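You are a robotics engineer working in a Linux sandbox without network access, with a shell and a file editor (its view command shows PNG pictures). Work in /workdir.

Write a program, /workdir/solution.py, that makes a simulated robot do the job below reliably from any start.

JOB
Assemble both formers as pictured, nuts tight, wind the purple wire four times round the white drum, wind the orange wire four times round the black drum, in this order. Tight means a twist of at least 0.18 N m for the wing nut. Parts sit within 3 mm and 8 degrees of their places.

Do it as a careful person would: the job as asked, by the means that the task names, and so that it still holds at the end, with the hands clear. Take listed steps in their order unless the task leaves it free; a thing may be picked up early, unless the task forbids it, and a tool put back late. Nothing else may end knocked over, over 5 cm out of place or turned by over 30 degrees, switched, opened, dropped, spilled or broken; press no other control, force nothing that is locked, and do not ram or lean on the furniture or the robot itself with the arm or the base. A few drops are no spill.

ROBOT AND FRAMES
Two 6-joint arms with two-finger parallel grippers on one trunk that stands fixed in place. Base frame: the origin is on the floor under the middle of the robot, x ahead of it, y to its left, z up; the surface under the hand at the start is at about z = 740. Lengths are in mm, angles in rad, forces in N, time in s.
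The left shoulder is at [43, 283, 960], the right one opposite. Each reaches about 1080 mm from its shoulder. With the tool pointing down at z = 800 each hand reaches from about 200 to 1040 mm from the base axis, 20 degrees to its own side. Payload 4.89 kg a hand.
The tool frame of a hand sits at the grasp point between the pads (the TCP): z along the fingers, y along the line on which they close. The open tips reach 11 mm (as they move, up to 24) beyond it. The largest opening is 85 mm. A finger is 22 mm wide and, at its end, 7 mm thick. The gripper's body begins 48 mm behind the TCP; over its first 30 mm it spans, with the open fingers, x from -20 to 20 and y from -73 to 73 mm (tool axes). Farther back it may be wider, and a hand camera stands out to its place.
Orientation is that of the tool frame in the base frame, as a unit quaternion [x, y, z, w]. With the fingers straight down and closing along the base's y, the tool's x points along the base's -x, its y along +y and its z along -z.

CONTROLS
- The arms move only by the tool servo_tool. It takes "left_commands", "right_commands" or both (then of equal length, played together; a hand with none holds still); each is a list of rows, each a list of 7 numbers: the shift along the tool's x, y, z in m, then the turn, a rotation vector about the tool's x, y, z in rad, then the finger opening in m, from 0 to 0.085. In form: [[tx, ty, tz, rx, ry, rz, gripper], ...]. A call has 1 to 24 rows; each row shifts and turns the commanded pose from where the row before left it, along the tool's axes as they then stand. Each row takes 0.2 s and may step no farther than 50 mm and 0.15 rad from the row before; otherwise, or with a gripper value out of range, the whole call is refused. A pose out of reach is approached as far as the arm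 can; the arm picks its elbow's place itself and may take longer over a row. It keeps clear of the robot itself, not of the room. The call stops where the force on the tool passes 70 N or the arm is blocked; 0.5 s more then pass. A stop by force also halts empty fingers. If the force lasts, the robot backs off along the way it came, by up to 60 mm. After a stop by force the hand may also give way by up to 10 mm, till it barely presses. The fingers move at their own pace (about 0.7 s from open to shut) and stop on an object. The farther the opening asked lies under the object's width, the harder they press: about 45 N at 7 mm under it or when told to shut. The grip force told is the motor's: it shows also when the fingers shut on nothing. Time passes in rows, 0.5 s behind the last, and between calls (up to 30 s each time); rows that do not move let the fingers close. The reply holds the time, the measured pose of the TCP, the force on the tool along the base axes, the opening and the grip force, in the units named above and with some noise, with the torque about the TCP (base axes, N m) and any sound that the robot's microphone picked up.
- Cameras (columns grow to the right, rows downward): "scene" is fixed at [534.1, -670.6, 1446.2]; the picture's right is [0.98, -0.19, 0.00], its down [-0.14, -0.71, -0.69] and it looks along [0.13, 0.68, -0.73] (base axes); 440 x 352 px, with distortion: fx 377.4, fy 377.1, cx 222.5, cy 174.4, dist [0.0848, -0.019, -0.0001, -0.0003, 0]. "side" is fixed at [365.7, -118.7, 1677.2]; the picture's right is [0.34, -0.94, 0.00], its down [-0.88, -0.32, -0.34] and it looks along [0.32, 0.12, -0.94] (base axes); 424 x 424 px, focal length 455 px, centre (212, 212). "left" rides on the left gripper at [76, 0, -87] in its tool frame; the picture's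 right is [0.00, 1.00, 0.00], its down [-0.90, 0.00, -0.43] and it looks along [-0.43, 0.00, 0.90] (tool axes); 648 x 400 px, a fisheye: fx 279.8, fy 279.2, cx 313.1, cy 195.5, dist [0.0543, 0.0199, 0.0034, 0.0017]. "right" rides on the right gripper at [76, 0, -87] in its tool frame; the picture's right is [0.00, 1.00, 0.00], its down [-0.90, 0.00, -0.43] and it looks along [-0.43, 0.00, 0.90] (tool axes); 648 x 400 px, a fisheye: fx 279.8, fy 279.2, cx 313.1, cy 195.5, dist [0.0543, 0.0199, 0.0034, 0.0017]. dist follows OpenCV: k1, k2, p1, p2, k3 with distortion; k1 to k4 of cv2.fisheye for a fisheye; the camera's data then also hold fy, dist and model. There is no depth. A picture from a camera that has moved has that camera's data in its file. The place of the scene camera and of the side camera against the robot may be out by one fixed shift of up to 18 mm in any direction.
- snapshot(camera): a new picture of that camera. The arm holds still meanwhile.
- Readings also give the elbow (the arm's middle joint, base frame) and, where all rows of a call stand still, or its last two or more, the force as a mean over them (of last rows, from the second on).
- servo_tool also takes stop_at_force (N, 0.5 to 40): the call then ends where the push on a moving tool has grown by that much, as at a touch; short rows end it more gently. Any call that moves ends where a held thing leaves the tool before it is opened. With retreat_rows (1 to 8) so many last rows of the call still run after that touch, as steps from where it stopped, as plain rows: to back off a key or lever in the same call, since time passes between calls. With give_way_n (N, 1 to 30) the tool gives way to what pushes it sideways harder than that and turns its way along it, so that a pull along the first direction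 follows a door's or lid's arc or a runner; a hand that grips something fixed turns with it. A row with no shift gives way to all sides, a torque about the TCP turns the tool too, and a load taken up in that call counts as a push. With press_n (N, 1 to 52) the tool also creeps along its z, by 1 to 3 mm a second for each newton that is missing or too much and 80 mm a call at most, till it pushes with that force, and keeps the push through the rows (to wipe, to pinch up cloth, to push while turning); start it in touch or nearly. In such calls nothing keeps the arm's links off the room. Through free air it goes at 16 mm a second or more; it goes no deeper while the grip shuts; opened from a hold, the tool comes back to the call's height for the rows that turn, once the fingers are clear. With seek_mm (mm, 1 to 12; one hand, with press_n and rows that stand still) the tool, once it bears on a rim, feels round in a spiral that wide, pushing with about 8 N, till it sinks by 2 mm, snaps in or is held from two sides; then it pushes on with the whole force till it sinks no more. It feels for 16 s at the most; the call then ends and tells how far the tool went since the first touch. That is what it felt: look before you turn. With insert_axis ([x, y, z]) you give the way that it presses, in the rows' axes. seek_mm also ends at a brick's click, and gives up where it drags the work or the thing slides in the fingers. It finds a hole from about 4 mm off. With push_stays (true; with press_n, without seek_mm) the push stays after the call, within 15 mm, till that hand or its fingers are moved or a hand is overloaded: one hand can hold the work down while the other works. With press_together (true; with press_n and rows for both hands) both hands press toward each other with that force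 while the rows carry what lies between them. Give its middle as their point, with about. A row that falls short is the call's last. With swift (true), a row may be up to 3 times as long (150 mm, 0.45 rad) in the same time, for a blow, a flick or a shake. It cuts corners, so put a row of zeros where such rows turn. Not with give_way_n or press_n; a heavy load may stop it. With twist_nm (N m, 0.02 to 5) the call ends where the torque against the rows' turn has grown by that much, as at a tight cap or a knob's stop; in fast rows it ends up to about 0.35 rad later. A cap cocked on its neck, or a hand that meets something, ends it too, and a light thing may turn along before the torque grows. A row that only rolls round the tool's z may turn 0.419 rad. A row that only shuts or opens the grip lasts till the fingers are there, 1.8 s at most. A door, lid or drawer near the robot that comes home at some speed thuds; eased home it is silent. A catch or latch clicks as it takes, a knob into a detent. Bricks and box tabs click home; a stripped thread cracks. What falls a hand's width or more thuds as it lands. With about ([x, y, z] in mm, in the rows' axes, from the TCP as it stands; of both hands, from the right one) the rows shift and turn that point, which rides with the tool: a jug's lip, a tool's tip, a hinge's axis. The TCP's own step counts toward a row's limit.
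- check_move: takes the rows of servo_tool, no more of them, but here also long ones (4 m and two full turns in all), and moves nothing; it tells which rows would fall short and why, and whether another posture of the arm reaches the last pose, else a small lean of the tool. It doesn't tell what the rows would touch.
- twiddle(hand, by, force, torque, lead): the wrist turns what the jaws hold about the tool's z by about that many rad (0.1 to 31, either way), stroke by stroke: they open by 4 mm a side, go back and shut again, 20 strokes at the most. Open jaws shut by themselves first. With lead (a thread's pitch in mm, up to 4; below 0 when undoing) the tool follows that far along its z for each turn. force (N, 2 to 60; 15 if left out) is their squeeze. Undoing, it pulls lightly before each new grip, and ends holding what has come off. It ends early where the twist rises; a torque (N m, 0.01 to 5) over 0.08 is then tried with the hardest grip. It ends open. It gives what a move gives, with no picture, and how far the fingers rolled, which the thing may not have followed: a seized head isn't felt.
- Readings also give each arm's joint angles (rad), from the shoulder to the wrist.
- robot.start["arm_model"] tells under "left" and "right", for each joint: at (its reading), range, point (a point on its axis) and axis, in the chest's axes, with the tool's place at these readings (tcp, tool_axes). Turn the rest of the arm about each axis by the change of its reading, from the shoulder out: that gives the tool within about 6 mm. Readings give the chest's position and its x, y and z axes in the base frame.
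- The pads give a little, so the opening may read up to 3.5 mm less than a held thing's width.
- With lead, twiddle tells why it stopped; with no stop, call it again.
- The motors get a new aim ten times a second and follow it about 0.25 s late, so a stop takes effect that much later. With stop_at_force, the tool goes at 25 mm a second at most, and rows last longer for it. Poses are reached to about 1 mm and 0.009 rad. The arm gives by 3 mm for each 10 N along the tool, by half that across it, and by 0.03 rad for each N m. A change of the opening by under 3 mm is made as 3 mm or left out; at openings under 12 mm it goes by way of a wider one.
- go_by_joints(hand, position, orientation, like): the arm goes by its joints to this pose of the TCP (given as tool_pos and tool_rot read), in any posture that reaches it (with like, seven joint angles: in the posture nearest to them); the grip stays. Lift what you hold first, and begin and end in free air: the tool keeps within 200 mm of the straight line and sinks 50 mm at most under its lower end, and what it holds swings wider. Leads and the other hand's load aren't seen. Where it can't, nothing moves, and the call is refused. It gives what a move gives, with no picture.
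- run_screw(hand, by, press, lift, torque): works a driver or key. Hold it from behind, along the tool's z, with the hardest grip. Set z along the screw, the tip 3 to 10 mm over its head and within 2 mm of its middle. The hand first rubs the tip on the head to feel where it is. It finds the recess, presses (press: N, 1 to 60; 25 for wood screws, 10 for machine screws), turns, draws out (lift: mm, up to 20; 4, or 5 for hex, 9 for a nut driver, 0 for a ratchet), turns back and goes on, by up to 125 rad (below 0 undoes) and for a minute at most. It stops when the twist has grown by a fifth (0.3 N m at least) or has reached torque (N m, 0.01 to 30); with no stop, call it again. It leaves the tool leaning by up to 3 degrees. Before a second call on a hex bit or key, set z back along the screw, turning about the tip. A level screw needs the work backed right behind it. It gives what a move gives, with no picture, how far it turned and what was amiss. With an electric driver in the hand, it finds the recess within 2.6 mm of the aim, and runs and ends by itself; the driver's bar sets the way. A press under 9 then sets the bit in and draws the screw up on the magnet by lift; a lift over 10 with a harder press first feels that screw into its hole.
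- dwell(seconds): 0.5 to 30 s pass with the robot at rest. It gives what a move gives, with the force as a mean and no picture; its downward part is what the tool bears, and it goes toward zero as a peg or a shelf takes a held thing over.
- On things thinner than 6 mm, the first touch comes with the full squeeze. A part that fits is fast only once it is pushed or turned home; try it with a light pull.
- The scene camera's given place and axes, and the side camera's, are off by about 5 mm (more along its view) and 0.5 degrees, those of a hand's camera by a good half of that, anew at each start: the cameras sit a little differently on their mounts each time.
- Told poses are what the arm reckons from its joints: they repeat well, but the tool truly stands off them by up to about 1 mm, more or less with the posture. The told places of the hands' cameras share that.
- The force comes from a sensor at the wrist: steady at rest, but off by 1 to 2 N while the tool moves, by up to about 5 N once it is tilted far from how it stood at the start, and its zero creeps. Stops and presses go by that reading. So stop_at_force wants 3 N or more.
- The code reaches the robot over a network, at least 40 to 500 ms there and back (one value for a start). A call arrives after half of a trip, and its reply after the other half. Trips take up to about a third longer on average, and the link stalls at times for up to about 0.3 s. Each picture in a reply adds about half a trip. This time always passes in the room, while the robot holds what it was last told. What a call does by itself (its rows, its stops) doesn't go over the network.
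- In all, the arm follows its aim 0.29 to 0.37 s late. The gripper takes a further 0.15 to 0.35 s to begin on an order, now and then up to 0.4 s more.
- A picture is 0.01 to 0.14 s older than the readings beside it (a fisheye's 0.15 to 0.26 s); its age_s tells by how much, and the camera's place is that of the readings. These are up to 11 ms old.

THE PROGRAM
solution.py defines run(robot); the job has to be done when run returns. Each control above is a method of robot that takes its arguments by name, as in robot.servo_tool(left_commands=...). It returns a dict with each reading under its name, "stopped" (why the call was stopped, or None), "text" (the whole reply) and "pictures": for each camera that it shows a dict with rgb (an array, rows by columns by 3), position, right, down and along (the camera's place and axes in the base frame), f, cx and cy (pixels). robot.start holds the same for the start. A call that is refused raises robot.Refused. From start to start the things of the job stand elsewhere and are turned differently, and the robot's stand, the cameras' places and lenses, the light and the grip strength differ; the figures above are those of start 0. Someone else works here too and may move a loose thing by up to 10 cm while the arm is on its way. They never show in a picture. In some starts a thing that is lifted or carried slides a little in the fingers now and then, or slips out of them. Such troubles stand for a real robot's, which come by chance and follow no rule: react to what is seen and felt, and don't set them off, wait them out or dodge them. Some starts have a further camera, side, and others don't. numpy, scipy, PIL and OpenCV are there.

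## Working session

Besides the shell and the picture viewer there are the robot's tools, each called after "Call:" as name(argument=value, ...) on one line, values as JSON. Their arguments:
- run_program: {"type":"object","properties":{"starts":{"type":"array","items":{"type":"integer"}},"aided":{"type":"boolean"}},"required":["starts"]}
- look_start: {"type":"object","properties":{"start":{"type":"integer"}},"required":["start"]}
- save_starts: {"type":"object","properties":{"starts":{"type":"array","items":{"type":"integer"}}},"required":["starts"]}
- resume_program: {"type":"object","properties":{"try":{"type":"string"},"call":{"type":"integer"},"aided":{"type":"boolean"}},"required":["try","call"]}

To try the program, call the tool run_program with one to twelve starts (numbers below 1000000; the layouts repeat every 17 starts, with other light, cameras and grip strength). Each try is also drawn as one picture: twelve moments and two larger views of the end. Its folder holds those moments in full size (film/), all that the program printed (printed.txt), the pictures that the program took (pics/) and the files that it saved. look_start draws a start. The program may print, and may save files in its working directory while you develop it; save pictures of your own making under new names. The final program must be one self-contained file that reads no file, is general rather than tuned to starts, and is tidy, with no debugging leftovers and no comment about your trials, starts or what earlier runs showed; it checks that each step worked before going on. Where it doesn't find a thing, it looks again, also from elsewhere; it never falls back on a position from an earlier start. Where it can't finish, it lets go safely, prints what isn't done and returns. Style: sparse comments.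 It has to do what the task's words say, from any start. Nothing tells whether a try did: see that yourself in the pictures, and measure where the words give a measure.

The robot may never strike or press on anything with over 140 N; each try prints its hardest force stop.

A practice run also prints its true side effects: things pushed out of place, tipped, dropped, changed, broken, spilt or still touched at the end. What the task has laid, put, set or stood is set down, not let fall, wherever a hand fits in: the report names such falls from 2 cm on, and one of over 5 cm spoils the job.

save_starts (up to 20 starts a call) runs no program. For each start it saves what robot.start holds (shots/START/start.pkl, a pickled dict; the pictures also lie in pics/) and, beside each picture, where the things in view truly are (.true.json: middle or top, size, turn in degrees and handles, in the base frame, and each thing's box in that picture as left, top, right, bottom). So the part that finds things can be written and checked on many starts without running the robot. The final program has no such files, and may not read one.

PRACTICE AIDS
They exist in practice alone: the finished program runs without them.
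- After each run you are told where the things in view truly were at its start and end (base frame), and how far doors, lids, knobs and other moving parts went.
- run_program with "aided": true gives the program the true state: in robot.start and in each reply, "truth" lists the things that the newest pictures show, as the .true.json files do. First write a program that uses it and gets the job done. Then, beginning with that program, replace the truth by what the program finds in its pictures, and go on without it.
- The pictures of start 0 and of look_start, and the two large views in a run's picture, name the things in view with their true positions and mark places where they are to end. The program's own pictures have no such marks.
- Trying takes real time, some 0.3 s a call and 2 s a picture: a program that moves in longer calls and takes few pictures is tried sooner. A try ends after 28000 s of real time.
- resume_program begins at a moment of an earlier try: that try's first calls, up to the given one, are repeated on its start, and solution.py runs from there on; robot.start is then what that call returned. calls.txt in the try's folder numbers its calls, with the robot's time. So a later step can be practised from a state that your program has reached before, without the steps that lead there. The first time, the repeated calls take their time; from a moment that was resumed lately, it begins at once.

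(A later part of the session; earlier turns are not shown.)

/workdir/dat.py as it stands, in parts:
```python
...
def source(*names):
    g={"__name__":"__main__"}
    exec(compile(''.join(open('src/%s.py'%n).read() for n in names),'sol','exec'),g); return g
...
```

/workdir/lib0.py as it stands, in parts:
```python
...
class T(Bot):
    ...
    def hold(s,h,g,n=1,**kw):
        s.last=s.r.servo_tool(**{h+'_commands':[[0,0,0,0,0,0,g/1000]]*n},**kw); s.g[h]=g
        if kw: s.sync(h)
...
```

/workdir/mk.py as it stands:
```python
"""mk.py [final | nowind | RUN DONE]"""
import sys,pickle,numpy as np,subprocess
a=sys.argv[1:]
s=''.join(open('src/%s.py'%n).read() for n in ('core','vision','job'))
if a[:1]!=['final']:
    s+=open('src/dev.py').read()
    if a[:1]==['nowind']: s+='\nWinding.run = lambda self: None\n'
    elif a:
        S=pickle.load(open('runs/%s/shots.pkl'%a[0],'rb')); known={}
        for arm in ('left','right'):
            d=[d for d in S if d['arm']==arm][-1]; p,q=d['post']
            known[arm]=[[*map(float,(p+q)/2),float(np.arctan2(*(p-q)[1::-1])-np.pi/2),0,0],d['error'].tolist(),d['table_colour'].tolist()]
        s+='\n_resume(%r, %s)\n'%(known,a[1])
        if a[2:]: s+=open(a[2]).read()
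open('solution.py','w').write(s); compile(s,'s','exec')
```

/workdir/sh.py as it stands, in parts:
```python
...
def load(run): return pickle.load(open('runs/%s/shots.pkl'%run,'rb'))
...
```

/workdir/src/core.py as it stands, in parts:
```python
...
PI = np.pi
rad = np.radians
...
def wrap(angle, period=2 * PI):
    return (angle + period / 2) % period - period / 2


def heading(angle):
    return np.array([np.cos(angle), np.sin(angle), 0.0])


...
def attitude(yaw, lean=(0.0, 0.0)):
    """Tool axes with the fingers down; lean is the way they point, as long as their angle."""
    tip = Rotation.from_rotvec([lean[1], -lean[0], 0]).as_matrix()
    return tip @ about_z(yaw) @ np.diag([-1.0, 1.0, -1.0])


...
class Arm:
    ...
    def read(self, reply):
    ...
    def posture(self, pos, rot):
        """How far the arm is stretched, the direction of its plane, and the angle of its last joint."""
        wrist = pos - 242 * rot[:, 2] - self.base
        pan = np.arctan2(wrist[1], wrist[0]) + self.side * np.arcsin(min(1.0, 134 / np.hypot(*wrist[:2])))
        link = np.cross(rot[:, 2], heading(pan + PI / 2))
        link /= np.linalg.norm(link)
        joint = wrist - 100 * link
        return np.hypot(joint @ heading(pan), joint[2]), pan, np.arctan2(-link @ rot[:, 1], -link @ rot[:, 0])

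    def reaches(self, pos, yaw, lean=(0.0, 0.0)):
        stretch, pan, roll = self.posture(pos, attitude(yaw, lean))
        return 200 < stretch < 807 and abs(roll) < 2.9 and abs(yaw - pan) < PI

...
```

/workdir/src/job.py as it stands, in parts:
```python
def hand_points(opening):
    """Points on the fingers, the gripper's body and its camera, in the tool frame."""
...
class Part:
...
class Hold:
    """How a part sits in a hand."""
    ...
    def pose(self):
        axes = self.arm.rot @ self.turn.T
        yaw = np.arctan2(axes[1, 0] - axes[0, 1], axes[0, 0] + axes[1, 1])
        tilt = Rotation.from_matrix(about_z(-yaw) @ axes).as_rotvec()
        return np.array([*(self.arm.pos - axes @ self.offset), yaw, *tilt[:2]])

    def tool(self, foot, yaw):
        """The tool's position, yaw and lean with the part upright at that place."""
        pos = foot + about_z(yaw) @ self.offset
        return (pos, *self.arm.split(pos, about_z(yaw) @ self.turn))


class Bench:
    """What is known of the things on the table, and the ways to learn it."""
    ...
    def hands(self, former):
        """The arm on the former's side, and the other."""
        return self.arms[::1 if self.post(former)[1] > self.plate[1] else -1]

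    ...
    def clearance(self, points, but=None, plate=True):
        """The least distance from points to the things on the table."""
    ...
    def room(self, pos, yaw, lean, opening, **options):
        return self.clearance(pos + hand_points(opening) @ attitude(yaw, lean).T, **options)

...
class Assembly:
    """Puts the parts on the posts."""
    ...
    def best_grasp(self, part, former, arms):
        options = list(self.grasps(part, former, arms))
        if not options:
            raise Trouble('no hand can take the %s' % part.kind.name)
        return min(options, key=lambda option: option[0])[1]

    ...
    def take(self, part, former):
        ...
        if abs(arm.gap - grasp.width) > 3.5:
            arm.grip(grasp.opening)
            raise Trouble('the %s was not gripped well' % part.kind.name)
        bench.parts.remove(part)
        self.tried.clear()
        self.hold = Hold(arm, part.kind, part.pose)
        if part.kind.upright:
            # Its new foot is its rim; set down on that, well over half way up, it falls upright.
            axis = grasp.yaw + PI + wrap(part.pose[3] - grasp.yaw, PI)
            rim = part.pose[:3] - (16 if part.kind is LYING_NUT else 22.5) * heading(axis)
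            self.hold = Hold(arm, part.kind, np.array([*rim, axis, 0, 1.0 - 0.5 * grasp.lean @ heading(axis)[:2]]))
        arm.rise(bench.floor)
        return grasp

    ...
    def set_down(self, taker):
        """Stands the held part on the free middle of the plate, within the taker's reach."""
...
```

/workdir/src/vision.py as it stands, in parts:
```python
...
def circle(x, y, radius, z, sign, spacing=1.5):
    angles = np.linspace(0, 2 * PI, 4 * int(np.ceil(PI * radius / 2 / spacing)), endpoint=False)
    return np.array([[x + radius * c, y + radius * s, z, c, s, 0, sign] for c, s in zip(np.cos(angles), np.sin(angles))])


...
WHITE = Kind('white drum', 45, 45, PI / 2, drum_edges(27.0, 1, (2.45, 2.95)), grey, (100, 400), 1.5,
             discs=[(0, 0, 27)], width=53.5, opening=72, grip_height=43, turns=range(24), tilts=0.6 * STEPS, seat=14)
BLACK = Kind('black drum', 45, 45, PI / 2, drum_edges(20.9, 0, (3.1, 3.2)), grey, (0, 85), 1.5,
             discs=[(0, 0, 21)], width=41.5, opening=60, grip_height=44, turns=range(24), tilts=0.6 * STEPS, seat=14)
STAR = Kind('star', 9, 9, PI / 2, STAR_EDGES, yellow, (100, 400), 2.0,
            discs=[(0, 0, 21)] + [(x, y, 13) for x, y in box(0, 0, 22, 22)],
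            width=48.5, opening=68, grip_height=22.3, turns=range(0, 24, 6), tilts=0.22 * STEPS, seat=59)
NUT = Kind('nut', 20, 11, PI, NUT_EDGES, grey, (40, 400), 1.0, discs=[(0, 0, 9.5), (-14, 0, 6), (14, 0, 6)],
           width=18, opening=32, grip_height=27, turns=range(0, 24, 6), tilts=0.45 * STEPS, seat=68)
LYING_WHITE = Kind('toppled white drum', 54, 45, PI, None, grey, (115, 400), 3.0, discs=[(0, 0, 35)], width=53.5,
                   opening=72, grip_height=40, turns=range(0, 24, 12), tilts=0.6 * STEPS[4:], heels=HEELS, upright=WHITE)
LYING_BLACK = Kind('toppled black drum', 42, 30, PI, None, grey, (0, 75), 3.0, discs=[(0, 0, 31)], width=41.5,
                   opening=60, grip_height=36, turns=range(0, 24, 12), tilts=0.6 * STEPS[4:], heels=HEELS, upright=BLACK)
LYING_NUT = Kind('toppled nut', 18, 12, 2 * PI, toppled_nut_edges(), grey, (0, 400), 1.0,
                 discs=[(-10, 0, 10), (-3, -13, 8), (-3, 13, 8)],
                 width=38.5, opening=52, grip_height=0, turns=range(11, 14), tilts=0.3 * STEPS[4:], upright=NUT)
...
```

```bash
cd /workdir && time python t10.py && cat > t22.py <<'E'
from dat import *
g=source('core','vision','job'); globals().update({k:v for k,v in g.items() if not k.startswith('__')})
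LAY=pickle.load(open('layouts.pkl','rb')); st=pickle.load(open('shots/0/start.pkl','rb')); robot=types.SimpleNamespace(start=st)
K={'white drum':WHITE,'black drum':BLACK,'keeper star':STAR,'wing nut':NUT}
rng=np.random.default_rng(0); np.set_printoptions(precision=2,suppress=True)
class Stop(Exception): pass
for n in sorted(LAY):
  for fi,lk in ((0,LYING_WHITE),(1,LYING_BLACK),(1,LYING_NUT)):
    pl,lf,T=LAY[n]; b=Bench(robot); b.plates={a:pl for a in b.arms}; b.leaflet=pl[0]+230
    b.parts=[Part(K[t['name']],np.array([*t['centre'][:2],740,rad(t['yaw']),0,0])) for t in T if t["name"] in K]
    f=b.formers[fi]; p=next(p for p in b.parts if p.kind is lk.upright); b.parts.remove(p)
    if lk is LYING_NUT:
        b.parts=[]
        for q in b.formers: q.mounted+= [q.drum,STAR]
    A=Assembly(b); line='%2d %s'%(n,lk.name[8:11])
    for it in range(3):
        while True:
            c=np.array([*(p.pose[:2]+rng.normal(0,55,2)),740,rng.uniform(0,2*PI),0,0])
            if b.clearance(c[:3]+circle(0,0,lk.height/2,5,0,8.)[:,:3])>0 and c[0]>540: break
        q=Part(lk,c)
        try: gr=A.best_grasp(q,f,b.arms)
        except Trouble: line+=' | NONE %s'%c[[0,1,3]]; continue
        arm=gr.arm; arm.pos=gr.pos; arm.rot=attitude(gr.yaw,gr.lean); arm.gap=gr.width
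        axis=gr.yaw+PI+wrap(c[3]-gr.yaw,PI); rim=c[:3]-(16 if lk is LYING_NUT else 22.5)*heading(axis)
        R=1.0-0.5*gr.lean@heading(axis)[:2]; A.hold=Hold(arm,lk,np.array([*rim,axis,0,R]))
        bs=A.best_stand
        def spy(*a,**k): raise Stop(bs(*a,**k))
        A.best_stand=spy
        try: A.set_down(b.hands(f)[0])
        except Stop as e:
            foot,yaw=e.args[0]; pos,y,l=A.hold.tool(foot,yaw)
            low=(pos+hand_points(gr.width+14)@attitude(y,l).T)[:,2].min()-foot[2]
            line+=' | %s R%.2f @%d,%d lean %.2f dir %.0f room %.0f low %.0f'%(arm.name[0],R,*(foot-pl[:3])[:2].round(),np.linalg.norm(l),np.degrees(np.arctan2(l[1],l[0])),b.room(pos,y,l,gr.width+14,plate=False),low)
        except Trouble as e: line+=' | NOSTAND'
        del A.best_stand
    print(line)
E
python t22.py
```

```text
 0 (703,-74) | wR | bR | sL | sR | nL | nR~0x(6)@0,0 >R
 1 (703,-76) | wL | bR | sL | sR | nR~26(3)@0,0 >L | nR
 2 (802,25) | wL | bL~0@0,0 >R | sL | sR~3@-14,-8 >R | nL~0x(6)@0,0 >L | nR
 3 (703,-25) | wR | bL | sL | sR | nL | nR
 4 (802,-74) | wR | bL~9@0,0 >R | sL | sR | nR~0x(5)@0,0 >L | nR
 5 (702,-75) | wR | bR | sL | sR | nL~0x(6)@0,0 >L | nR
 6 (803,-25) | wR~17@0,0 >L | bL~0@0,0 >R | sL~6@0,0 >L | sR | nR~0x@0,0 >L | nR
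 7 (752,-124) | wR | bR | sR | sR | nL | nL~26(3)@-14,-8 >R
 8 (802,25) | wL | bR | sL | sR~9@0,0 >R | nL | nR~19@0,0 >R
 9 (803,-74) | wL | bR~17@0,0 >R | sL~3@0,0 >L | sR | nL | nR
10 (703,-75) | wR | bL | sR | sR(5) | nL | nL~0x(6)@0,0 >R
11 (703,-24) | wL | bR | sL | sR | nL(5) | nL~0x(6)@0,0 >R
12 (804,-75) | wR~17@0,0 >L | bL~0@0,0 >R | sL | sR | nL | nR
13 (702,73) | wL | bL | sL | sR | nL~19x(4)@0,0 >L | nR
14 (802,-125) | wR | bL~9@0,0 >R | sL~6@-20,16 >L | sR | nL | nR
15 (751,-75) | wR~9@0,0 >L | bL~9@0,0 >R | sL | sR | nR~0x@0,0 >L | nR
 0 whi | r R1.22 @0,0 lean 0.77 dir 150 room 15 low 23 | l R1.22 @0,0 lean 0.77 dir -120 room 9 low 23 | r R1.22 @0,0 lean 0.78 dir 150 room 15 low 23
 0 bla | r R1.15 @0,0 lean 0.85 dir 150 room 16 low 20 | l R1.15 @-100,60 lean 0.85 dir 90 room 10 low 20 | r R1.15 @0,0 lean 0.85 dir 150 room 16 low 20
 0 nut | l R1.00 @-100,60 lean 1.00 dir 90 room 12 low 6 | r R1.00 @-140,0 lean 1.00 dir 180 room 20 low 6 | r R1.15 @-140,0 lean 0.85 dir -150 room 11 low 10
 1 whi | l R1.22 @0,0 lean 0.77 dir -120 room 9 low 23 | r R1.22 @0,0 lean 0.77 dir 150 room 15 low 23 | l R1.22 @0,0 lean 0.77 dir -120 room 9 low 23
 1 bla | l R1.15 @-100,60 lean 0.85 dir 90 room 31 low 20 | r R1.15 @0,0 lean 0.85 dir 150 room 16 low 20 | l R1.15 @-100,60 lean 0.85 dir 90 room 31 low 20
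 1 nut | r R1.00 @-140,0 lean 1.00 dir 180 room 20 low 6 | r R1.04 @-140,0 lean 0.96 dir 179 room 17 low -0 | l R1.11 @-140,0 lean 0.89 dir 180 room 21 low 9
 2 whi | l R1.22 @0,0 lean 0.77 dir -120 room 9 low 23 | r R1.22 @0,0 lean 0.77 dir 120 room 9 low 23 | r R1.23 @0,0 lean 0.78 dir 120 room 9 low 23
 2 bla | l R1.15 @-20,-16 lean 0.85 dir -120 room 6 low 20 | l R1.15 @-20,-16 lean 0.85 dir -120 room 6 low 20 | l R1.15 @-20,-16 lean 0.85 dir -120 room 6 low 20
 2 nut | l R1.00 @-100,60 lean 1.00 dir 90 room 24 low -1 | r R1.14 @-100,-60 lean 0.86 dir -84 room 29 low 2 | l R1.00 @-100,60 lean 1.00 dir 90 room 12 low 6
 3 whi | r R1.22 @0,0 lean 0.78 dir 150 room 15 low 23 | r R1.23 @0,0 lean 0.77 dir 150 room 15 low 23 | l R1.22 @-100,0 lean 0.77 dir 180 room 18 low 23
 3 bla | r R1.15 @0,0 lean 0.85 dir 150 room 16 low 20 | r R1.15 @0,0 lean 0.85 dir 150 room 16 low 20 | l R1.15 @-14,-8 lean 0.85 dir -150 room 14 low 20
 3 nut | l R1.00 @-140,0 lean 1.00 dir 180 room 20 low 6 | r R1.00 @-140,0 lean 1.00 dir 180 room 20 low 6 | l R1.00 @-140,0 lean 1.00 dir 180 room 20 low 6
 4 whi | r R1.23 @0,0 lean 0.78 dir 120 room 9 low 23 | r R1.22 @0,0 lean 0.78 dir 120 room 9 low 23 | r R1.22 @0,0 lean 0.78 dir 120 room 9 low 23
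 4 bla | r R1.15 @-100,-60 lean 0.85 dir -120 room 18 low 20 | r R1.15 @-100,-60 lean 0.85 dir -120 room 18 low 20 | r R1.15 @-100,-60 lean 0.85 dir -120 room 18 low 20
 4 nut | r R1.00 @-100,-60 lean 1.00 dir -90 room 12 low 6 | r R1.00 @-100,-60 lean 1.00 dir -90 room 12 low 6 | l R1.00 @-100,0 lean 1.00 dir 60 room 26 low 6
 5 whi | l R1.22 @0,0 lean 0.78 dir -120 room 9 low 23 | l R1.22 @0,0 lean 0.77 dir -120 room 9 low 23 | r R1.07 @0,0 lean 0.93 dir 150 room 15 low 23
 5 bla | r R1.07 @0,0 lean 0.93 dir 150 room 17 low 19 | l R1.15 @-140,0 lean 0.85 dir -180 room 9 low 20 | r R1.15 @0,0 lean 0.85 dir 150 room 16 low 20
 5 nut | r R1.00 @-140,0 lean 1.00 dir -180 room 20 low 6 | r R1.00 @-140,0 lean 1.00 dir -180 room 20 low 6 | r R1.00 @-140,0 lean 1.00 dir -180 room 20 low 6
 6 whi | NONE [1006.9   -52.72    5.01] | l R1.23 @0,0 lean 0.77 dir -120 room 9 low 23 | r R1.22 @0,0 lean 0.77 dir 120 room 9 low 23
 6 bla | l R1.22 @-14,-8 lean 0.78 dir -120 room 10 low 20 | l R1.15 @-140,0 lean 0.85 dir -150 room 18 low 20 | r R1.15 @-140,0 lean 0.85 dir 150 room 15 low 20
 6 nut | NONE [722.91 -41.68   0.8 ] | r R1.00 @-100,-60 lean 1.00 dir -90 room 12 low 6 | r R1.00 @-100,-60 lean 1.00 dir -90 room 12 low 6
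 7 whi | r R1.23 @-14,8 lean 0.77 dir 150 room 13 low 23 | r R1.22 @-14,8 lean 0.77 dir 150 room 13 low 23 | r R1.22 @-14,8 lean 0.78 dir 150 room 13 low 23
 7 bla | r R1.15 @-14,-8 lean 0.85 dir 150 room 5 low 20 | r R1.15 @-14,-8 lean 0.85 dir 150 room 5 low 20 | l R1.15 @0,0 lean 0.85 dir 30 room 16 low 20
 7 nut | r R1.00 @-140,0 lean 1.00 dir 180 room 21 low 6 | NONE [ 683.74 -254.78    5.74] | r R1.00 @-140,0 lean 1.00 dir 180 room 21 low 6
 8 whi | l R1.22 @0,0 lean 0.77 dir -120 room 9 low 23 | r R1.22 @0,0 lean 0.78 dir 120 room 9 low 23 | l R1.22 @0,0 lean 0.78 dir -120 room 9 low 23
 8 bla | l R1.15 @-20,-16 lean 0.85 dir -120 room 6 low 20 | r R1.15 @-100,-60 lean 0.85 dir -90 room 18 low 20 | r R1.15 @-100,-60 lean 0.85 dir -90 room 18 low 20
 8 nut | r R1.04 @-100,-60 lean 0.96 dir -90 room 14 low 7 | r R1.14 @-100,-60 lean 0.86 dir -84 room 29 low 2 | l R1.07 @-100,60 lean 0.93 dir 90 room 17 low 8
 9 whi | l R1.22 @0,0 lean 0.77 dir -120 room 9 low 23 | r R1.22 @0,0 lean 0.77 dir 120 room 9 low 23 | r R1.22 @0,0 lean 0.78 dir 120 room 9 low 23
 9 bla | l R1.22 @-14,-8 lean 0.77 dir -120 room 10 low 20 | r R1.22 @-14,-8 lean 0.79 dir 134 room 7 low 17 | r R1.15 @-30,-16 lean 0.85 dir -90 room 6 low 20
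 9 nut | l R1.00 @-100,0 lean 1.00 dir 60 room 26 low 6 | l R1.00 @-100,0 lean 1.00 dir 60 room 26 low 6 | l R1.07 @-100,0 lean 0.93 dir 60 room 27 low 8
10 whi | r R1.22 @0,0 lean 0.78 dir 150 room 15 low 23 | r R1.22 @0,0 lean 0.77 dir 150 room 15 low 23 | r R1.23 @0,0 lean 0.77 dir 150 room 15 low 23
10 bla | l R1.15 @-100,-60 lean 0.85 dir -150 room 13 low 20 | r R1.22 @0,0 lean 0.78 dir 150 room 15 low 20 | l R1.15 @-14,-8 lean 0.89 dir 64 room 7 low 13
10 nut | l R1.00 @-100,60 lean 1.00 dir 90 room 12 low 6 | r R1.00 @-140,0 lean 1.00 dir 180 room 21 low 6 | r R1.15 @-140,0 lean 0.85 dir -150 room 11 low 10
11 whi | r R1.22 @0,0 lean 0.78 dir 150 room 15 low 23 | l R1.22 @-100,60 lean 0.78 dir 150 room 7 low 23 | l R1.23 @-100,60 lean 0.77 dir 150 room 7 low 23
11 bla | r R1.07 @-140,0 lean 0.93 dir -150 room 8 low 19 | l R1.15 @-140,0 lean 0.86 dir 163 room 13 low 16 | r R1.15 @0,0 lean 0.85 dir 150 room 14 low 20
11 nut | r R1.00 @-140,0 lean 1.00 dir -180 room 21 low 6 | l R1.11 @-100,60 lean 0.89 dir 120 room 10 low 9 | r R1.00 @-140,0 lean 1.00 dir -180 room 21 low 6
12 whi | r R1.23 @0,0 lean 0.81 dir -63 room 8 low 15 | r R1.22 @0,0 lean 0.78 dir 120 room 9 low 23 | r R1.22 @0,0 lean 0.77 dir 120 room 9 low 23
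12 bla | r R1.22 @0,0 lean 0.78 dir 120 room 6 low 20 | NONE [905.82   6.26   0.14] | r R1.22 @0,0 lean 0.77 dir 120 room 6 low 20
12 nut | r R1.15 @-100,-60 lean 0.85 dir -120 room 10 low 10 | l R1.04 @-100,0 lean 0.96 dir 60 room 27 low 7 | r R1.00 @-100,-60 lean 1.00 dir -90 room 12 low 6
13 whi | l R1.22 @0,0 lean 0.78 dir -150 room 15 low 23 | l R1.22 @0,0 lean 0.78 dir -150 room 15 low 23 | r R1.23 @0,0 lean 0.77 dir 120 room 9 low 23
13 bla | l R1.30 @0,0 lean 0.70 dir -150 room 15 low 20 | l R1.15 @0,0 lean 0.85 dir -150 room 16 low 20 | r R1.15 @-140,0 lean 0.85 dir 180 room 6 low 20
13 nut | NONE [630.06 -61.87   2.23] | l R1.00 @-140,0 lean 1.00 dir 180 room 21 low 6 | l R1.00 @-140,0 lean 1.00 dir 180 room 21 low 6
14 whi | r R1.22 @-100,-60 lean 0.79 dir -136 room 12 low 19 | r R1.23 @-100,-60 lean 0.79 dir -134 room 15 low 19 | l R1.22 @-30,16 lean 0.78 dir -120 room 7 low 23
14 bla | l R1.15 @0,0 lean 0.85 dir 30 room 16 low 20 | l R1.15 @0,0 lean 0.85 dir 30 room 16 low 20 | l R1.15 @0,0 lean 0.85 dir 30 room 16 low 20
14 nut | l R1.00 @0,0 lean 1.00 dir -0 room 13 low 6 | r R1.00 @-100,-60 lean 1.00 dir -90 room 12 low 6 | NONE [723.19  19.54   1.54]
15 whi | r R1.22 @-100,0 lean 0.77 dir 180 room 18 low 23 | r R1.22 @-100,0 lean 0.78 dir 180 room 18 low 23 | r R1.15 @-140,0 lean 0.86 dir -167 room 6 low 19
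15 bla | l R1.15 @-100,60 lean 0.85 dir 90 room 32 low 20 | r R1.15 @-100,0 lean 0.85 dir 180 room 16 low 20 | r R1.15 @-100,0 lean 0.85 dir 180 room 16 low 20
15 nut | r R1.00 @-140,0 lean 1.00 dir 180 room 20 low 6 | r R1.00 @-140,0 lean 1.00 dir 180 room 20 low 6 | r R1.00 @-140,0 lean 1.00 dir 180 room 20 low 6
real	1m7.418s
user	1m7.265s
sys	0m0.156s
```

```bash
cd /workdir && python - <<'E'
s=open('src/job.py').read()
def rep(a,b):
    global s
    assert s.count(a)==1,a
    s=s.replace(a,b)
rep("axis = grasp.yaw + PI + wrap(part.pose[3] - grasp.yaw, PI)\n","axis = grasp.yaw + PI\n")
rep("np.array([*rim, axis, 0, 1.0 - 0.5 * grasp.lean @ heading(axis)[:2]])","np.array([*rim, axis, 0, 1.0 + 0.5 * grasp.lean @ heading(grasp.yaw)[:2]])")
open('src/job.py','w').write(s)
s=open('src/core.py').read()
rep('''"""How far the arm is stretched, the direction of its plane, and the angle of its last joint."""''','''"""Where the wrist is against the shoulder (out, up), the direction of the arm's plane, and its last joint's angle."""''')
rep("return np.hypot(joint @ heading(pan), joint[2]), pan,","return (joint @ heading(pan), joint[2]), pan,")
rep('''        stretch, pan, roll = self.posture(pos, attitude(yaw, lean))
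        return 200 < stretch < 807 and abs(roll)''','''        (out, up), pan, roll = self.posture(pos, attitude(yaw, lean))
        return 200 < np.hypot(out, up) < 807 and up > -105 and abs(roll)''')
open('src/core.py','w').write(s)
E
grep -n 'posture(' src/*.py; sed -i 's/^DROPS.*/DROPS = [1, 1, 2, 2, 2, 2]/' slip.py; python mk.py nowind && cat slip.py >> solution.py
```

```text
src/core.py:139:        pan = self.posture(pos, rot)[1]
src/core.py:142:    def posture(self, pos, rot):
src/core.py:152:        (out, up), pan, roll = self.posture(pos, attitude(yaw, lean))
src/core.py:165:        return self.posture(at(point, 900), attitude(0.0))[1]
```

Call:
run_program(starts=[18,20,24,27], aided=true)

```text
start 18: the program ran to its end; ended at 1585 s after 750 calls; force stops 0; side effects: none; picture: runs/036_start18/film.png
truly, at the start (base frame, mm): white drum middle [789.0, -123.0, 762.0], turned 102.0 degrees; keeper star middle [803.0, 98.0, 744.0], turned -85.0 degrees; black drum middle [621.0, -19.0, 762.0], turned 11.0 degrees; keeper star middle [860.0, -348.0, 744.0], turned 39.0 degrees; wing nut middle [779.0, 10.0, 750.0], turned 140.0 degrees; wing nut middle [584.0, -129.0, 750.0], turned -90.0 degrees; purple wire middle [659.0, 235.0, 741.0]; orange wire middle [662.0, -383.0, 741.0]
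truly, at the end (base frame, mm): white drum middle [703.0, 35.0, 776.0], turned 90.0 degrees; keeper star middle [703.0, 34.0, 803.0], turned -90.0 degrees; black drum middle [703.0, -185.0, 776.0], turned -90.0 degrees; keeper star middle [703.0, -185.0, 803.0], turned 1.0 degrees; wing nut middle [703.0, 35.0, 818.0], turned -146.0 degrees; wing nut middle [703.0, -185.0, 818.0], turned 74.0 degrees; purple wire middle [659.0, 235.0, 741.0]; orange wire middle [662.0, -384.0, 741.0]
DROP black drum [672.3, -119.5, 929.7] mount/put_on/over_post
Trying again: what the right hand held slipped out
Trying again: what the right hand held slipped out
DROP star [804.4, 97.0, 868.4] mount/fetch/take
Trying again: what the left hand held slipped out
DROP star [804.6, 95.5, 867.9] mount/fetch/take
Trying again: what the left hand held slipped out
DROP star [861.9, -350.0, 929.6] mount/fetch/take
Trying again: what the right hand held slipped out
DROP star [705.1, -185.3, 873.7] mount/put_on/slide_on
Trying again: what the right hand held slipped out
DROP nut [800.5, -9.0, 852.8] mount/fetch/take
Trying again: what the right hand held slipped out
DROP nut [801.8, -9.1, 901.0] mount/fetch/take
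Trying again: what the right hand held slipped out
DROP nut [703.1, -186.2, 893.7] mount/put_on/slide_on
Trying again: what the right hand held slipped out
DROP nut [684.9, -281.1, 832.0] mount/fetch/take
Trying again: what the right hand held slipped out
ended at 1584 s

start 20: the program ran to its end; ended at 1267 s after 656 calls; force stops 0; side effects: none; picture: runs/036_start20/film.png
truly, at the start (base frame, mm): white drum middle [857.0, -82.0, 762.0], turned 81.0 degrees; keeper star middle [844.0, 180.0, 744.0], turned 87.0 degrees; black drum middle [871.0, 81.0, 762.0], turned 52.0 degrees; keeper star middle [832.0, -202.0, 744.0], turned 89.0 degrees; wing nut middle [594.0, -23.0, 750.0], turned 60.0 degrees; wing nut middle [791.0, -53.0, 750.0], turned 90.0 degrees; purple wire middle [659.0, 285.0, 741.0]; orange wire middle [662.0, -333.0, 741.0]
truly, at the end (base frame, mm): white drum middle [703.0, 85.0, 776.0], turned 90.0 degrees; keeper star middle [703.0, 84.0, 803.0], turned 90.0 degrees; black drum middle [703.0, -135.0, 776.0], turned 90.0 degrees; keeper star middle [703.0, -135.0, 803.0], turned 90.0 degrees; wing nut middle [703.0, -135.0, 818.0], turned 72.0 degrees; wing nut middle [703.0, 85.0, 818.0], turned -146.0 degrees; purple wire middle [659.0, 285.0, 741.0]; orange wire middle [662.0, -333.0, 741.0]
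DROP white drum [704.4, 85.3, 930.4] mount/put_on/over_post
Trying again: what the right hand held slipped out
DROP star [703.5, 85.5, 860.9] mount/put_on/slide_on
Trying again: what the left hand held slipped out
DROP star [832.7, -201.8, 929.9] mount/fetch/take
Trying again: what the right hand held slipped out
Trying again: the nut was not gripped well
DROP nut [597.0, -74.1, 831.2] mount/fetch/take
Trying again: what the left hand held slipped out
DROP nut [704.1, 87.0, 893.9] mount/put_on/slide_on
Trying again: what the left hand held slipped out
DROP nut [703.5, -134.7, 889.9] mount/put_on/slide_on
Trying again: what the right hand held slipped out
Trying again: no nut was found
DROP nut [575.4, -23.1, 930.0] mount/fetch/take
Trying again: what the right hand held slipped out
ended at 1266 s

start 24: the program ran to its end; ended at 1154 s after 519 calls; force stops 0; side effects: none; picture: runs/036_start24/film.png
truly, at the start (base frame, mm): white drum middle [920.0, -221.0, 762.0], turned 105.0 degrees; keeper star middle [870.0, -6.0, 744.0], turned -49.0 degrees; black drum middle [839.0, -133.0, 762.0], turned -152.0 degrees; keeper star middle [891.0, -334.0, 744.0], turned 172.0 degrees; wing nut middle [677.0, -211.0, 750.0], turned -27.0 degrees; wing nut middle [644.0, -153.0, 750.0], turned 150.0 degrees; purple wire middle [709.0, 185.0, 741.0]; orange wire middle [712.0, -433.0, 741.0]
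truly, at the end (base frame, mm): white drum middle [753.0, -15.0, 776.0], turned 92.0 degrees; keeper star middle [753.0, -15.0, 803.0], turned 0.0 degrees; black drum middle [753.0, -235.0, 777.0], turned -180.0 degrees; keeper star middle [753.0, -235.0, 804.0], turned 180.0 degrees; wing nut middle [660.0, -245.0, 748.0], turned 5.0 degrees; wing nut middle [753.0, -15.0, 818.0], turned -159.0 degrees; purple wire middle [709.0, 185.0, 741.0]; orange wire middle [712.0, -433.0, 741.0]
DROP white drum [752.6, -15.1, 888.4] mount/put_on/slide_on
Trying again: what the right hand held slipped out
DROP black drum [838.1, -133.0, 869.5] mount/fetch/take
Trying again: what the right hand held slipped out
DROP star [787.9, -12.5, 931.0] mount/put_on/over_post
Trying again: what the right hand held slipped out
DROP star [856.8, 95.9, 868.6] mount/fetch/take
Trying again: what the left hand held slipped out
DROP star [888.7, -334.4, 909.1] mount/fetch/take
Trying again: what the right hand held slipped out
DROP star [888.8, -333.1, 889.3] mount/fetch/take
Trying again: what the right hand held slipped out
DROP nut [651.8, -197.8, 925.8] mount/fetch/take
Trying again: what the left hand held slipped out
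Trying again: no hand can take the toppled nut
Trying again: no hand can take the toppled nut
Trying again: no hand can take the toppled nut
Trying again: no hand can take the toppled nut
Trying again: no hand can take the toppled nut
Trying again: no hand can take the toppled nut
Trying again: no hand can take the toppled nut
Stopped: the nut could not be put on the small former
Not done: the nut of the small former; winding the purple wire; winding the orange wire
ended at 1154 s

start 27: the program ran to its end; ended at 893 s after 402 calls; force stops 0; side effects: none; picture: runs/036_start27/film.png
truly, at the start (base frame, mm): white drum middle [877.0, -371.0, 762.0], turned 25.0 degrees; keeper star middle [832.0, -123.0, 744.0], turned 108.0 degrees; black drum middle [911.0, 175.0, 762.0], turned 10.0 degrees; keeper star middle [804.0, -235.0, 744.0], turned -46.0 degrees; wing nut middle [566.0, -31.0, 750.0], turned 85.0 degrees; wing nut middle [619.0, -52.0, 750.0], turned -113.0 degrees; purple wire middle [659.0, 235.0, 741.0]; orange wire middle [662.0, -383.0, 741.0]
truly, at the end (base frame, mm): white drum middle [703.0, 35.0, 777.0], turned 90.0 degrees; keeper star middle [832.0, -123.0, 744.0], turned 108.0 degrees; black drum middle [915.0, -43.0, 761.0], turned 1.0 degrees; keeper star middle [805.0, -230.0, 744.0], turned -60.0 degrees; wing nut middle [566.0, -31.0, 750.0], turned 85.0 degrees; wing nut middle [619.0, -52.0, 750.0], turned -113.0 degrees; purple wire middle [659.0, 235.0, 741.0]; orange wire middle [662.0, -383.0, 741.0]
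Trying again: what the right hand held slipped out
DROP white drum [866.0, -348.1, 929.3] mount/fetch/take
Trying again: what the right hand held slipped out
Trying again: what the left hand held slipped out
Trying again: what the right hand held slipped out
DROP black drum [730.7, -87.7, 929.2] mount/fetch/take
Trying again: what the right hand held slipped out
Trying again: what the right hand held slipped out
Trying again: what the left hand held slipped out
Trying again: no hand can take the toppled black drum
Trying again: no hand can take the toppled black drum
Trying again: no hand can take the toppled black drum
Stopped: the black drum could not be put on the small former
Not done: the black drum of the small former; the star of the large former; the star of the small former; the nut of the large former; the nut of the small former; winding the purple wire; winding the orange wire
ended at 892 s
```

```bash
cd /workdir; grep -E '> (mount|set_down|put_on|search)|< (take|choose|best_grasp|best_stand)|! (take|set|over|slide)|left the tool|passed its' runs/036_start27/log.txt | cut -c1-210; echo; grep -B12 'left the tool' runs/036_start18/log.txt | cut -c1-200
```

```text
  78.0 > mount(white drum, large)
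  78.0     < choose = white drum[ 877.12 -371.21  739.65    0.42]
  78.0       < best_grasp = G(right [ 877.12 -371.21  782.65] yaw 0.42 lean [0. 0.] open 72 direct True)
  98.5       < best_grasp = G(right [ 876.98 -371.13  782.65] yaw 0.42 lean [0. 0.] open 72 direct True)
 111.2          #57 r servo5  -> [ 876.8 -371.4  889.2] gap 47.6 F [-0.4 -0.3 -0.6] tz 0.00 stopped in row 5 (right hand): the held thing left the tool; the comma 
 111.2     ! take: Trouble('what the right hand held slipped out')
 113.6       > search()
 153.8     < choose = white drum[ 866.56 -348.14  739.65    0.41]
 153.8       < best_grasp = G(right [ 866.56 -348.14  782.65] yaw 0.41 lean [0. 0.] open 72 direct True)
 192.6       < best_grasp = G(right [ 866.42 -348.17  782.65] yaw 0.41 lean [0. 0.] open 72 direct True)
 208.7     ! take: Trouble('what the right hand held slipped out')
 211.1       > search()
 251.7     < choose = white drum[ 831.51 -275.34  739.65    0.84]
 251.7       < best_grasp = G(right [ 831.51 -275.34  782.65] yaw -0.73 lean [0. 0.] open 72 direct True)
 290.3       < best_grasp = G(right [ 831.29 -275.39  782.65] yaw -0.73 lean [0. 0.] open 72 direct True)
 302.9     < take = G(right [ 831.29 -275.39  782.65] yaw -0.73 lean [0. 0.] open 72 direct True)
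 302.9   > put_on(large)
 302.9     < best_stand = [[703.87  34.96 753.57], 1.57]
 320.9 > mount(black drum, small)
 320.9     < choose = black drum[911.95 175.85 739.65   0.18]
 320.9       < best_grasp = G(left [911.95 175.85 783.65] yaw 0.18 lean [0. 0.] open 60 direct True)
 330.9       < best_grasp = G(left [911.98 175.69 783.65] yaw 0.18 lean [0. 0.] open 60 direct True)
 343.0     < take = G(left [911.98 175.69 783.65] yaw 0.18 lean [0. 0.] open 60 direct True)
 343.0   > put_on(small)
 343.0     < best_stand = [[ 703.79 -185.04  753.57], -0.00]
 345.6          #161 l servo10  -> [ 734.5 -131.5  890.7] gap 35.1 F [0.2 0.1 0.6] tz 0.01 stopped in row 9 (left hand): the held thing left the tool; the comman heard: thud
 345.6     ! over_post: Trouble('what the left hand held slipped out')
 348.1       > search()
 392.3     < choose = toppled black drum[911.33 -68.17 739.65   0.02]
 392.3       < best_grasp = G(right [904.76 -68.3  774.65] yaw 0.02 lean [0.3  0.01] open 60 direct False)
 425.6       < best_grasp = G(right [903.86 -68.09 774.65] yaw 0.02 lean [0.3  0.01] open 60 direct False)
 437.8          #202 r servo5  -> [903.4 -68.  889.5] gap 32.8 F [-0.5 -0.5  0.1] tz 0.02 stopped in row 5 (right hand): the held thing left the tool; the comma 
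 437.8     ! take: Trouble('what the right hand held slipped out')
 440.2       > search()
 482.6     < choose = toppled black drum[910.76 -68.76 739.65  -0.  ]
 482.6       < best_grasp = G(right [904.19 -68.74 774.65] yaw -0.00 lean [ 0.3 -0. ] open 60 direct False)
 522.9       < best_grasp = G(right [903.91 -68.5  774.65] yaw -0.01 lean [ 0.3 -0. ] open 60 direct False)
 535.7     < take = G(right [903.91 -68.5  774.65] yaw -0.01 lean [ 0.3 -0. ] open 60 direct False)
 535.7     > set_down(right)
 535.7       < best_stand = [[703.53 -74.89 747.65], 2.62]
 548.8     < choose = black drum[721.71 -85.4  747.65   4.19]
 548.8       < best_grasp = G(right [721.71 -85.4  791.65] yaw 1.05 lean [0. 0.] open 60 direct True)
 555.1       < best_grasp = G(right [730.23 -87.45 791.65] yaw 0.62 lean [0. 0.] open 60 direct True)
 560.6       < best_grasp = G(right [730.07 -87.41 791.65] yaw 0.62 lean [0. 0.] open 60 direct True)
 576.8     ! take: Trouble('what the right hand held slipped out')
 579.2       > search()
 620.3     < choose = toppled black drum[ 904.88 -277.26  739.65    1.63]
 620.3       < best_grasp = G(right [ 900.58 -270.97  774.3 ] yaw -1.51 lean [ 0.2  -0.29] open 48 direct False)
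 660.3       < best_grasp = G(right [ 899.49 -270.83  774.3 ] yaw -1.50 lean [ 0.2  -0.29] open 48 direct False)
 672.0     < take = G(right [ 899.49 -270.83  774.3 ] yaw -1.50 lean [ 0.2  -0.29] open 48 direct False)
 672.0     > set_down(right)
 672.0       < best_stand = [[683.53 -90.89 747.65], 3.14]
 685.3     < choose = black drum[704.53 -90.91 747.65   4.71]
 685.3       < best_grasp = G(right [704.53 -90.91 791.65] yaw -0.00 lean [0. 0.] open 60 direct True)
 690.3       < best_grasp = G(right [706.9  -91.47 791.65] yaw 0.91 lean [0. 0.] open 60 direct True)
 703.3     < take = G(right [706.9  -91.47 791.65] yaw 0.91 lean [0. 0.] open 60 direct True)
 703.3   > put_on(small)
 703.3     < best_stand = [[ 703.79 -185.04  753.57], -0.00]
 705.2          #316 r servo7  -> [ 705.1 -165.5  889.4] gap 35.1 F [ 0.3 -0.6  0.4] tz 0.01 stopped in row 6 (right hand): the held thing left the tool; the comma heard: thud
 705.2     ! over_post: Trouble('what the right hand held slipped out')
 714.8       > search()
 757.9     < choose = toppled black drum[711.39 -94.78 747.65   1.59]
 757.9       < best_grasp = G(left [711.25 -88.21 782.65] yaw -1.55 lean [ 0.01 -0.3 ] open 60 direct False)
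 792.9       < best_grasp = G(left [711.16 -88.53 782.65] yaw -1.55 lean [ 0.01 -0.3 ] open 60 direct False)
 804.9          #362 l servo5  -> [711.  -89.4 888.3] gap 35.6 F [-0.8  0.  -0.8] tz 0.05 stopped in row 5 (left hand): the held thing left the tool; the comman 
 804.9     ! take: Trouble('what the left hand held slipped out')
 807.3       > search()
 851.0     < choose = toppled black drum[915.46 -43.32 739.65   1.59]
 851.0     ! take: Trouble('no hand can take the toppled black drum')
 883.7     < choose = toppled black drum[915.46 -43.32 739.65   1.59]
 883.7     ! take: Trouble('no hand can take the toppled black drum')
 886.4     < choose = toppled black drum[915.46 -43.32 739.65   1.59]
 886.4     ! take: Trouble('no hand can take the toppled black drum')

 238.8          #118 r servo13  -> [ 673.  -118.   890.6] gap 85.1 F [-0.4 -0.4 -0.1] tz 0.00  
 238.8       > look_closely(right, black drum[ 672.39 -117.14  748.03    0.08])
 240.0          #119 r dwell  -> [ 673.  -118.1  890.6] gap 85.1 F [-0.3 -0.3 -0.2] tz 0.01  
 240.0        picture 30
 240.0         > scan([view], [ 672.39 -117.14  748.03    0.08    0.      0.  ], [135, 135], 0.62)
 240.0         < scan = [black drum[ 673.21 -116.78  748.03    0.08], nut[ 585.66 -129.97  740.03    1.57]]
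 240.0       < look_closely = True
 240.0       > best_grasp(black drum[ 673.21 -116.78  748.03    0.08], small, [right])
 240.0       < best_grasp = G(right [ 673.21 -116.78  792.03] yaw 1.65 lean [0. 0.] open 60 direct True)
 244.1          #121 r servo1  -> [ 673.4 -117.2  889.4] gap 60.4 F [-0.1 -0.2 -0.2] tz 0.01  
 248.8          #122 r servo18 {'stop_at_force': 5} -> [ 673.1 -116.7  791.8] gap 60.4 F [-0.2 -0.2 -0.3] tz 0.02  
 251.2          #123 r servo1  -> [ 673.1 -116.6  792. ] gap 41.6 F [-0.1 -0.3 -0.4] tz 0.00  
 253.2          #124 r servo4  -> [ 673.5 -116.9  890.2] gap 34.8 F [ 0.1 -0.2 -0.7] tz -0.01 stopped in row 4 (right hand): the held thing left the tool; the comma 
```

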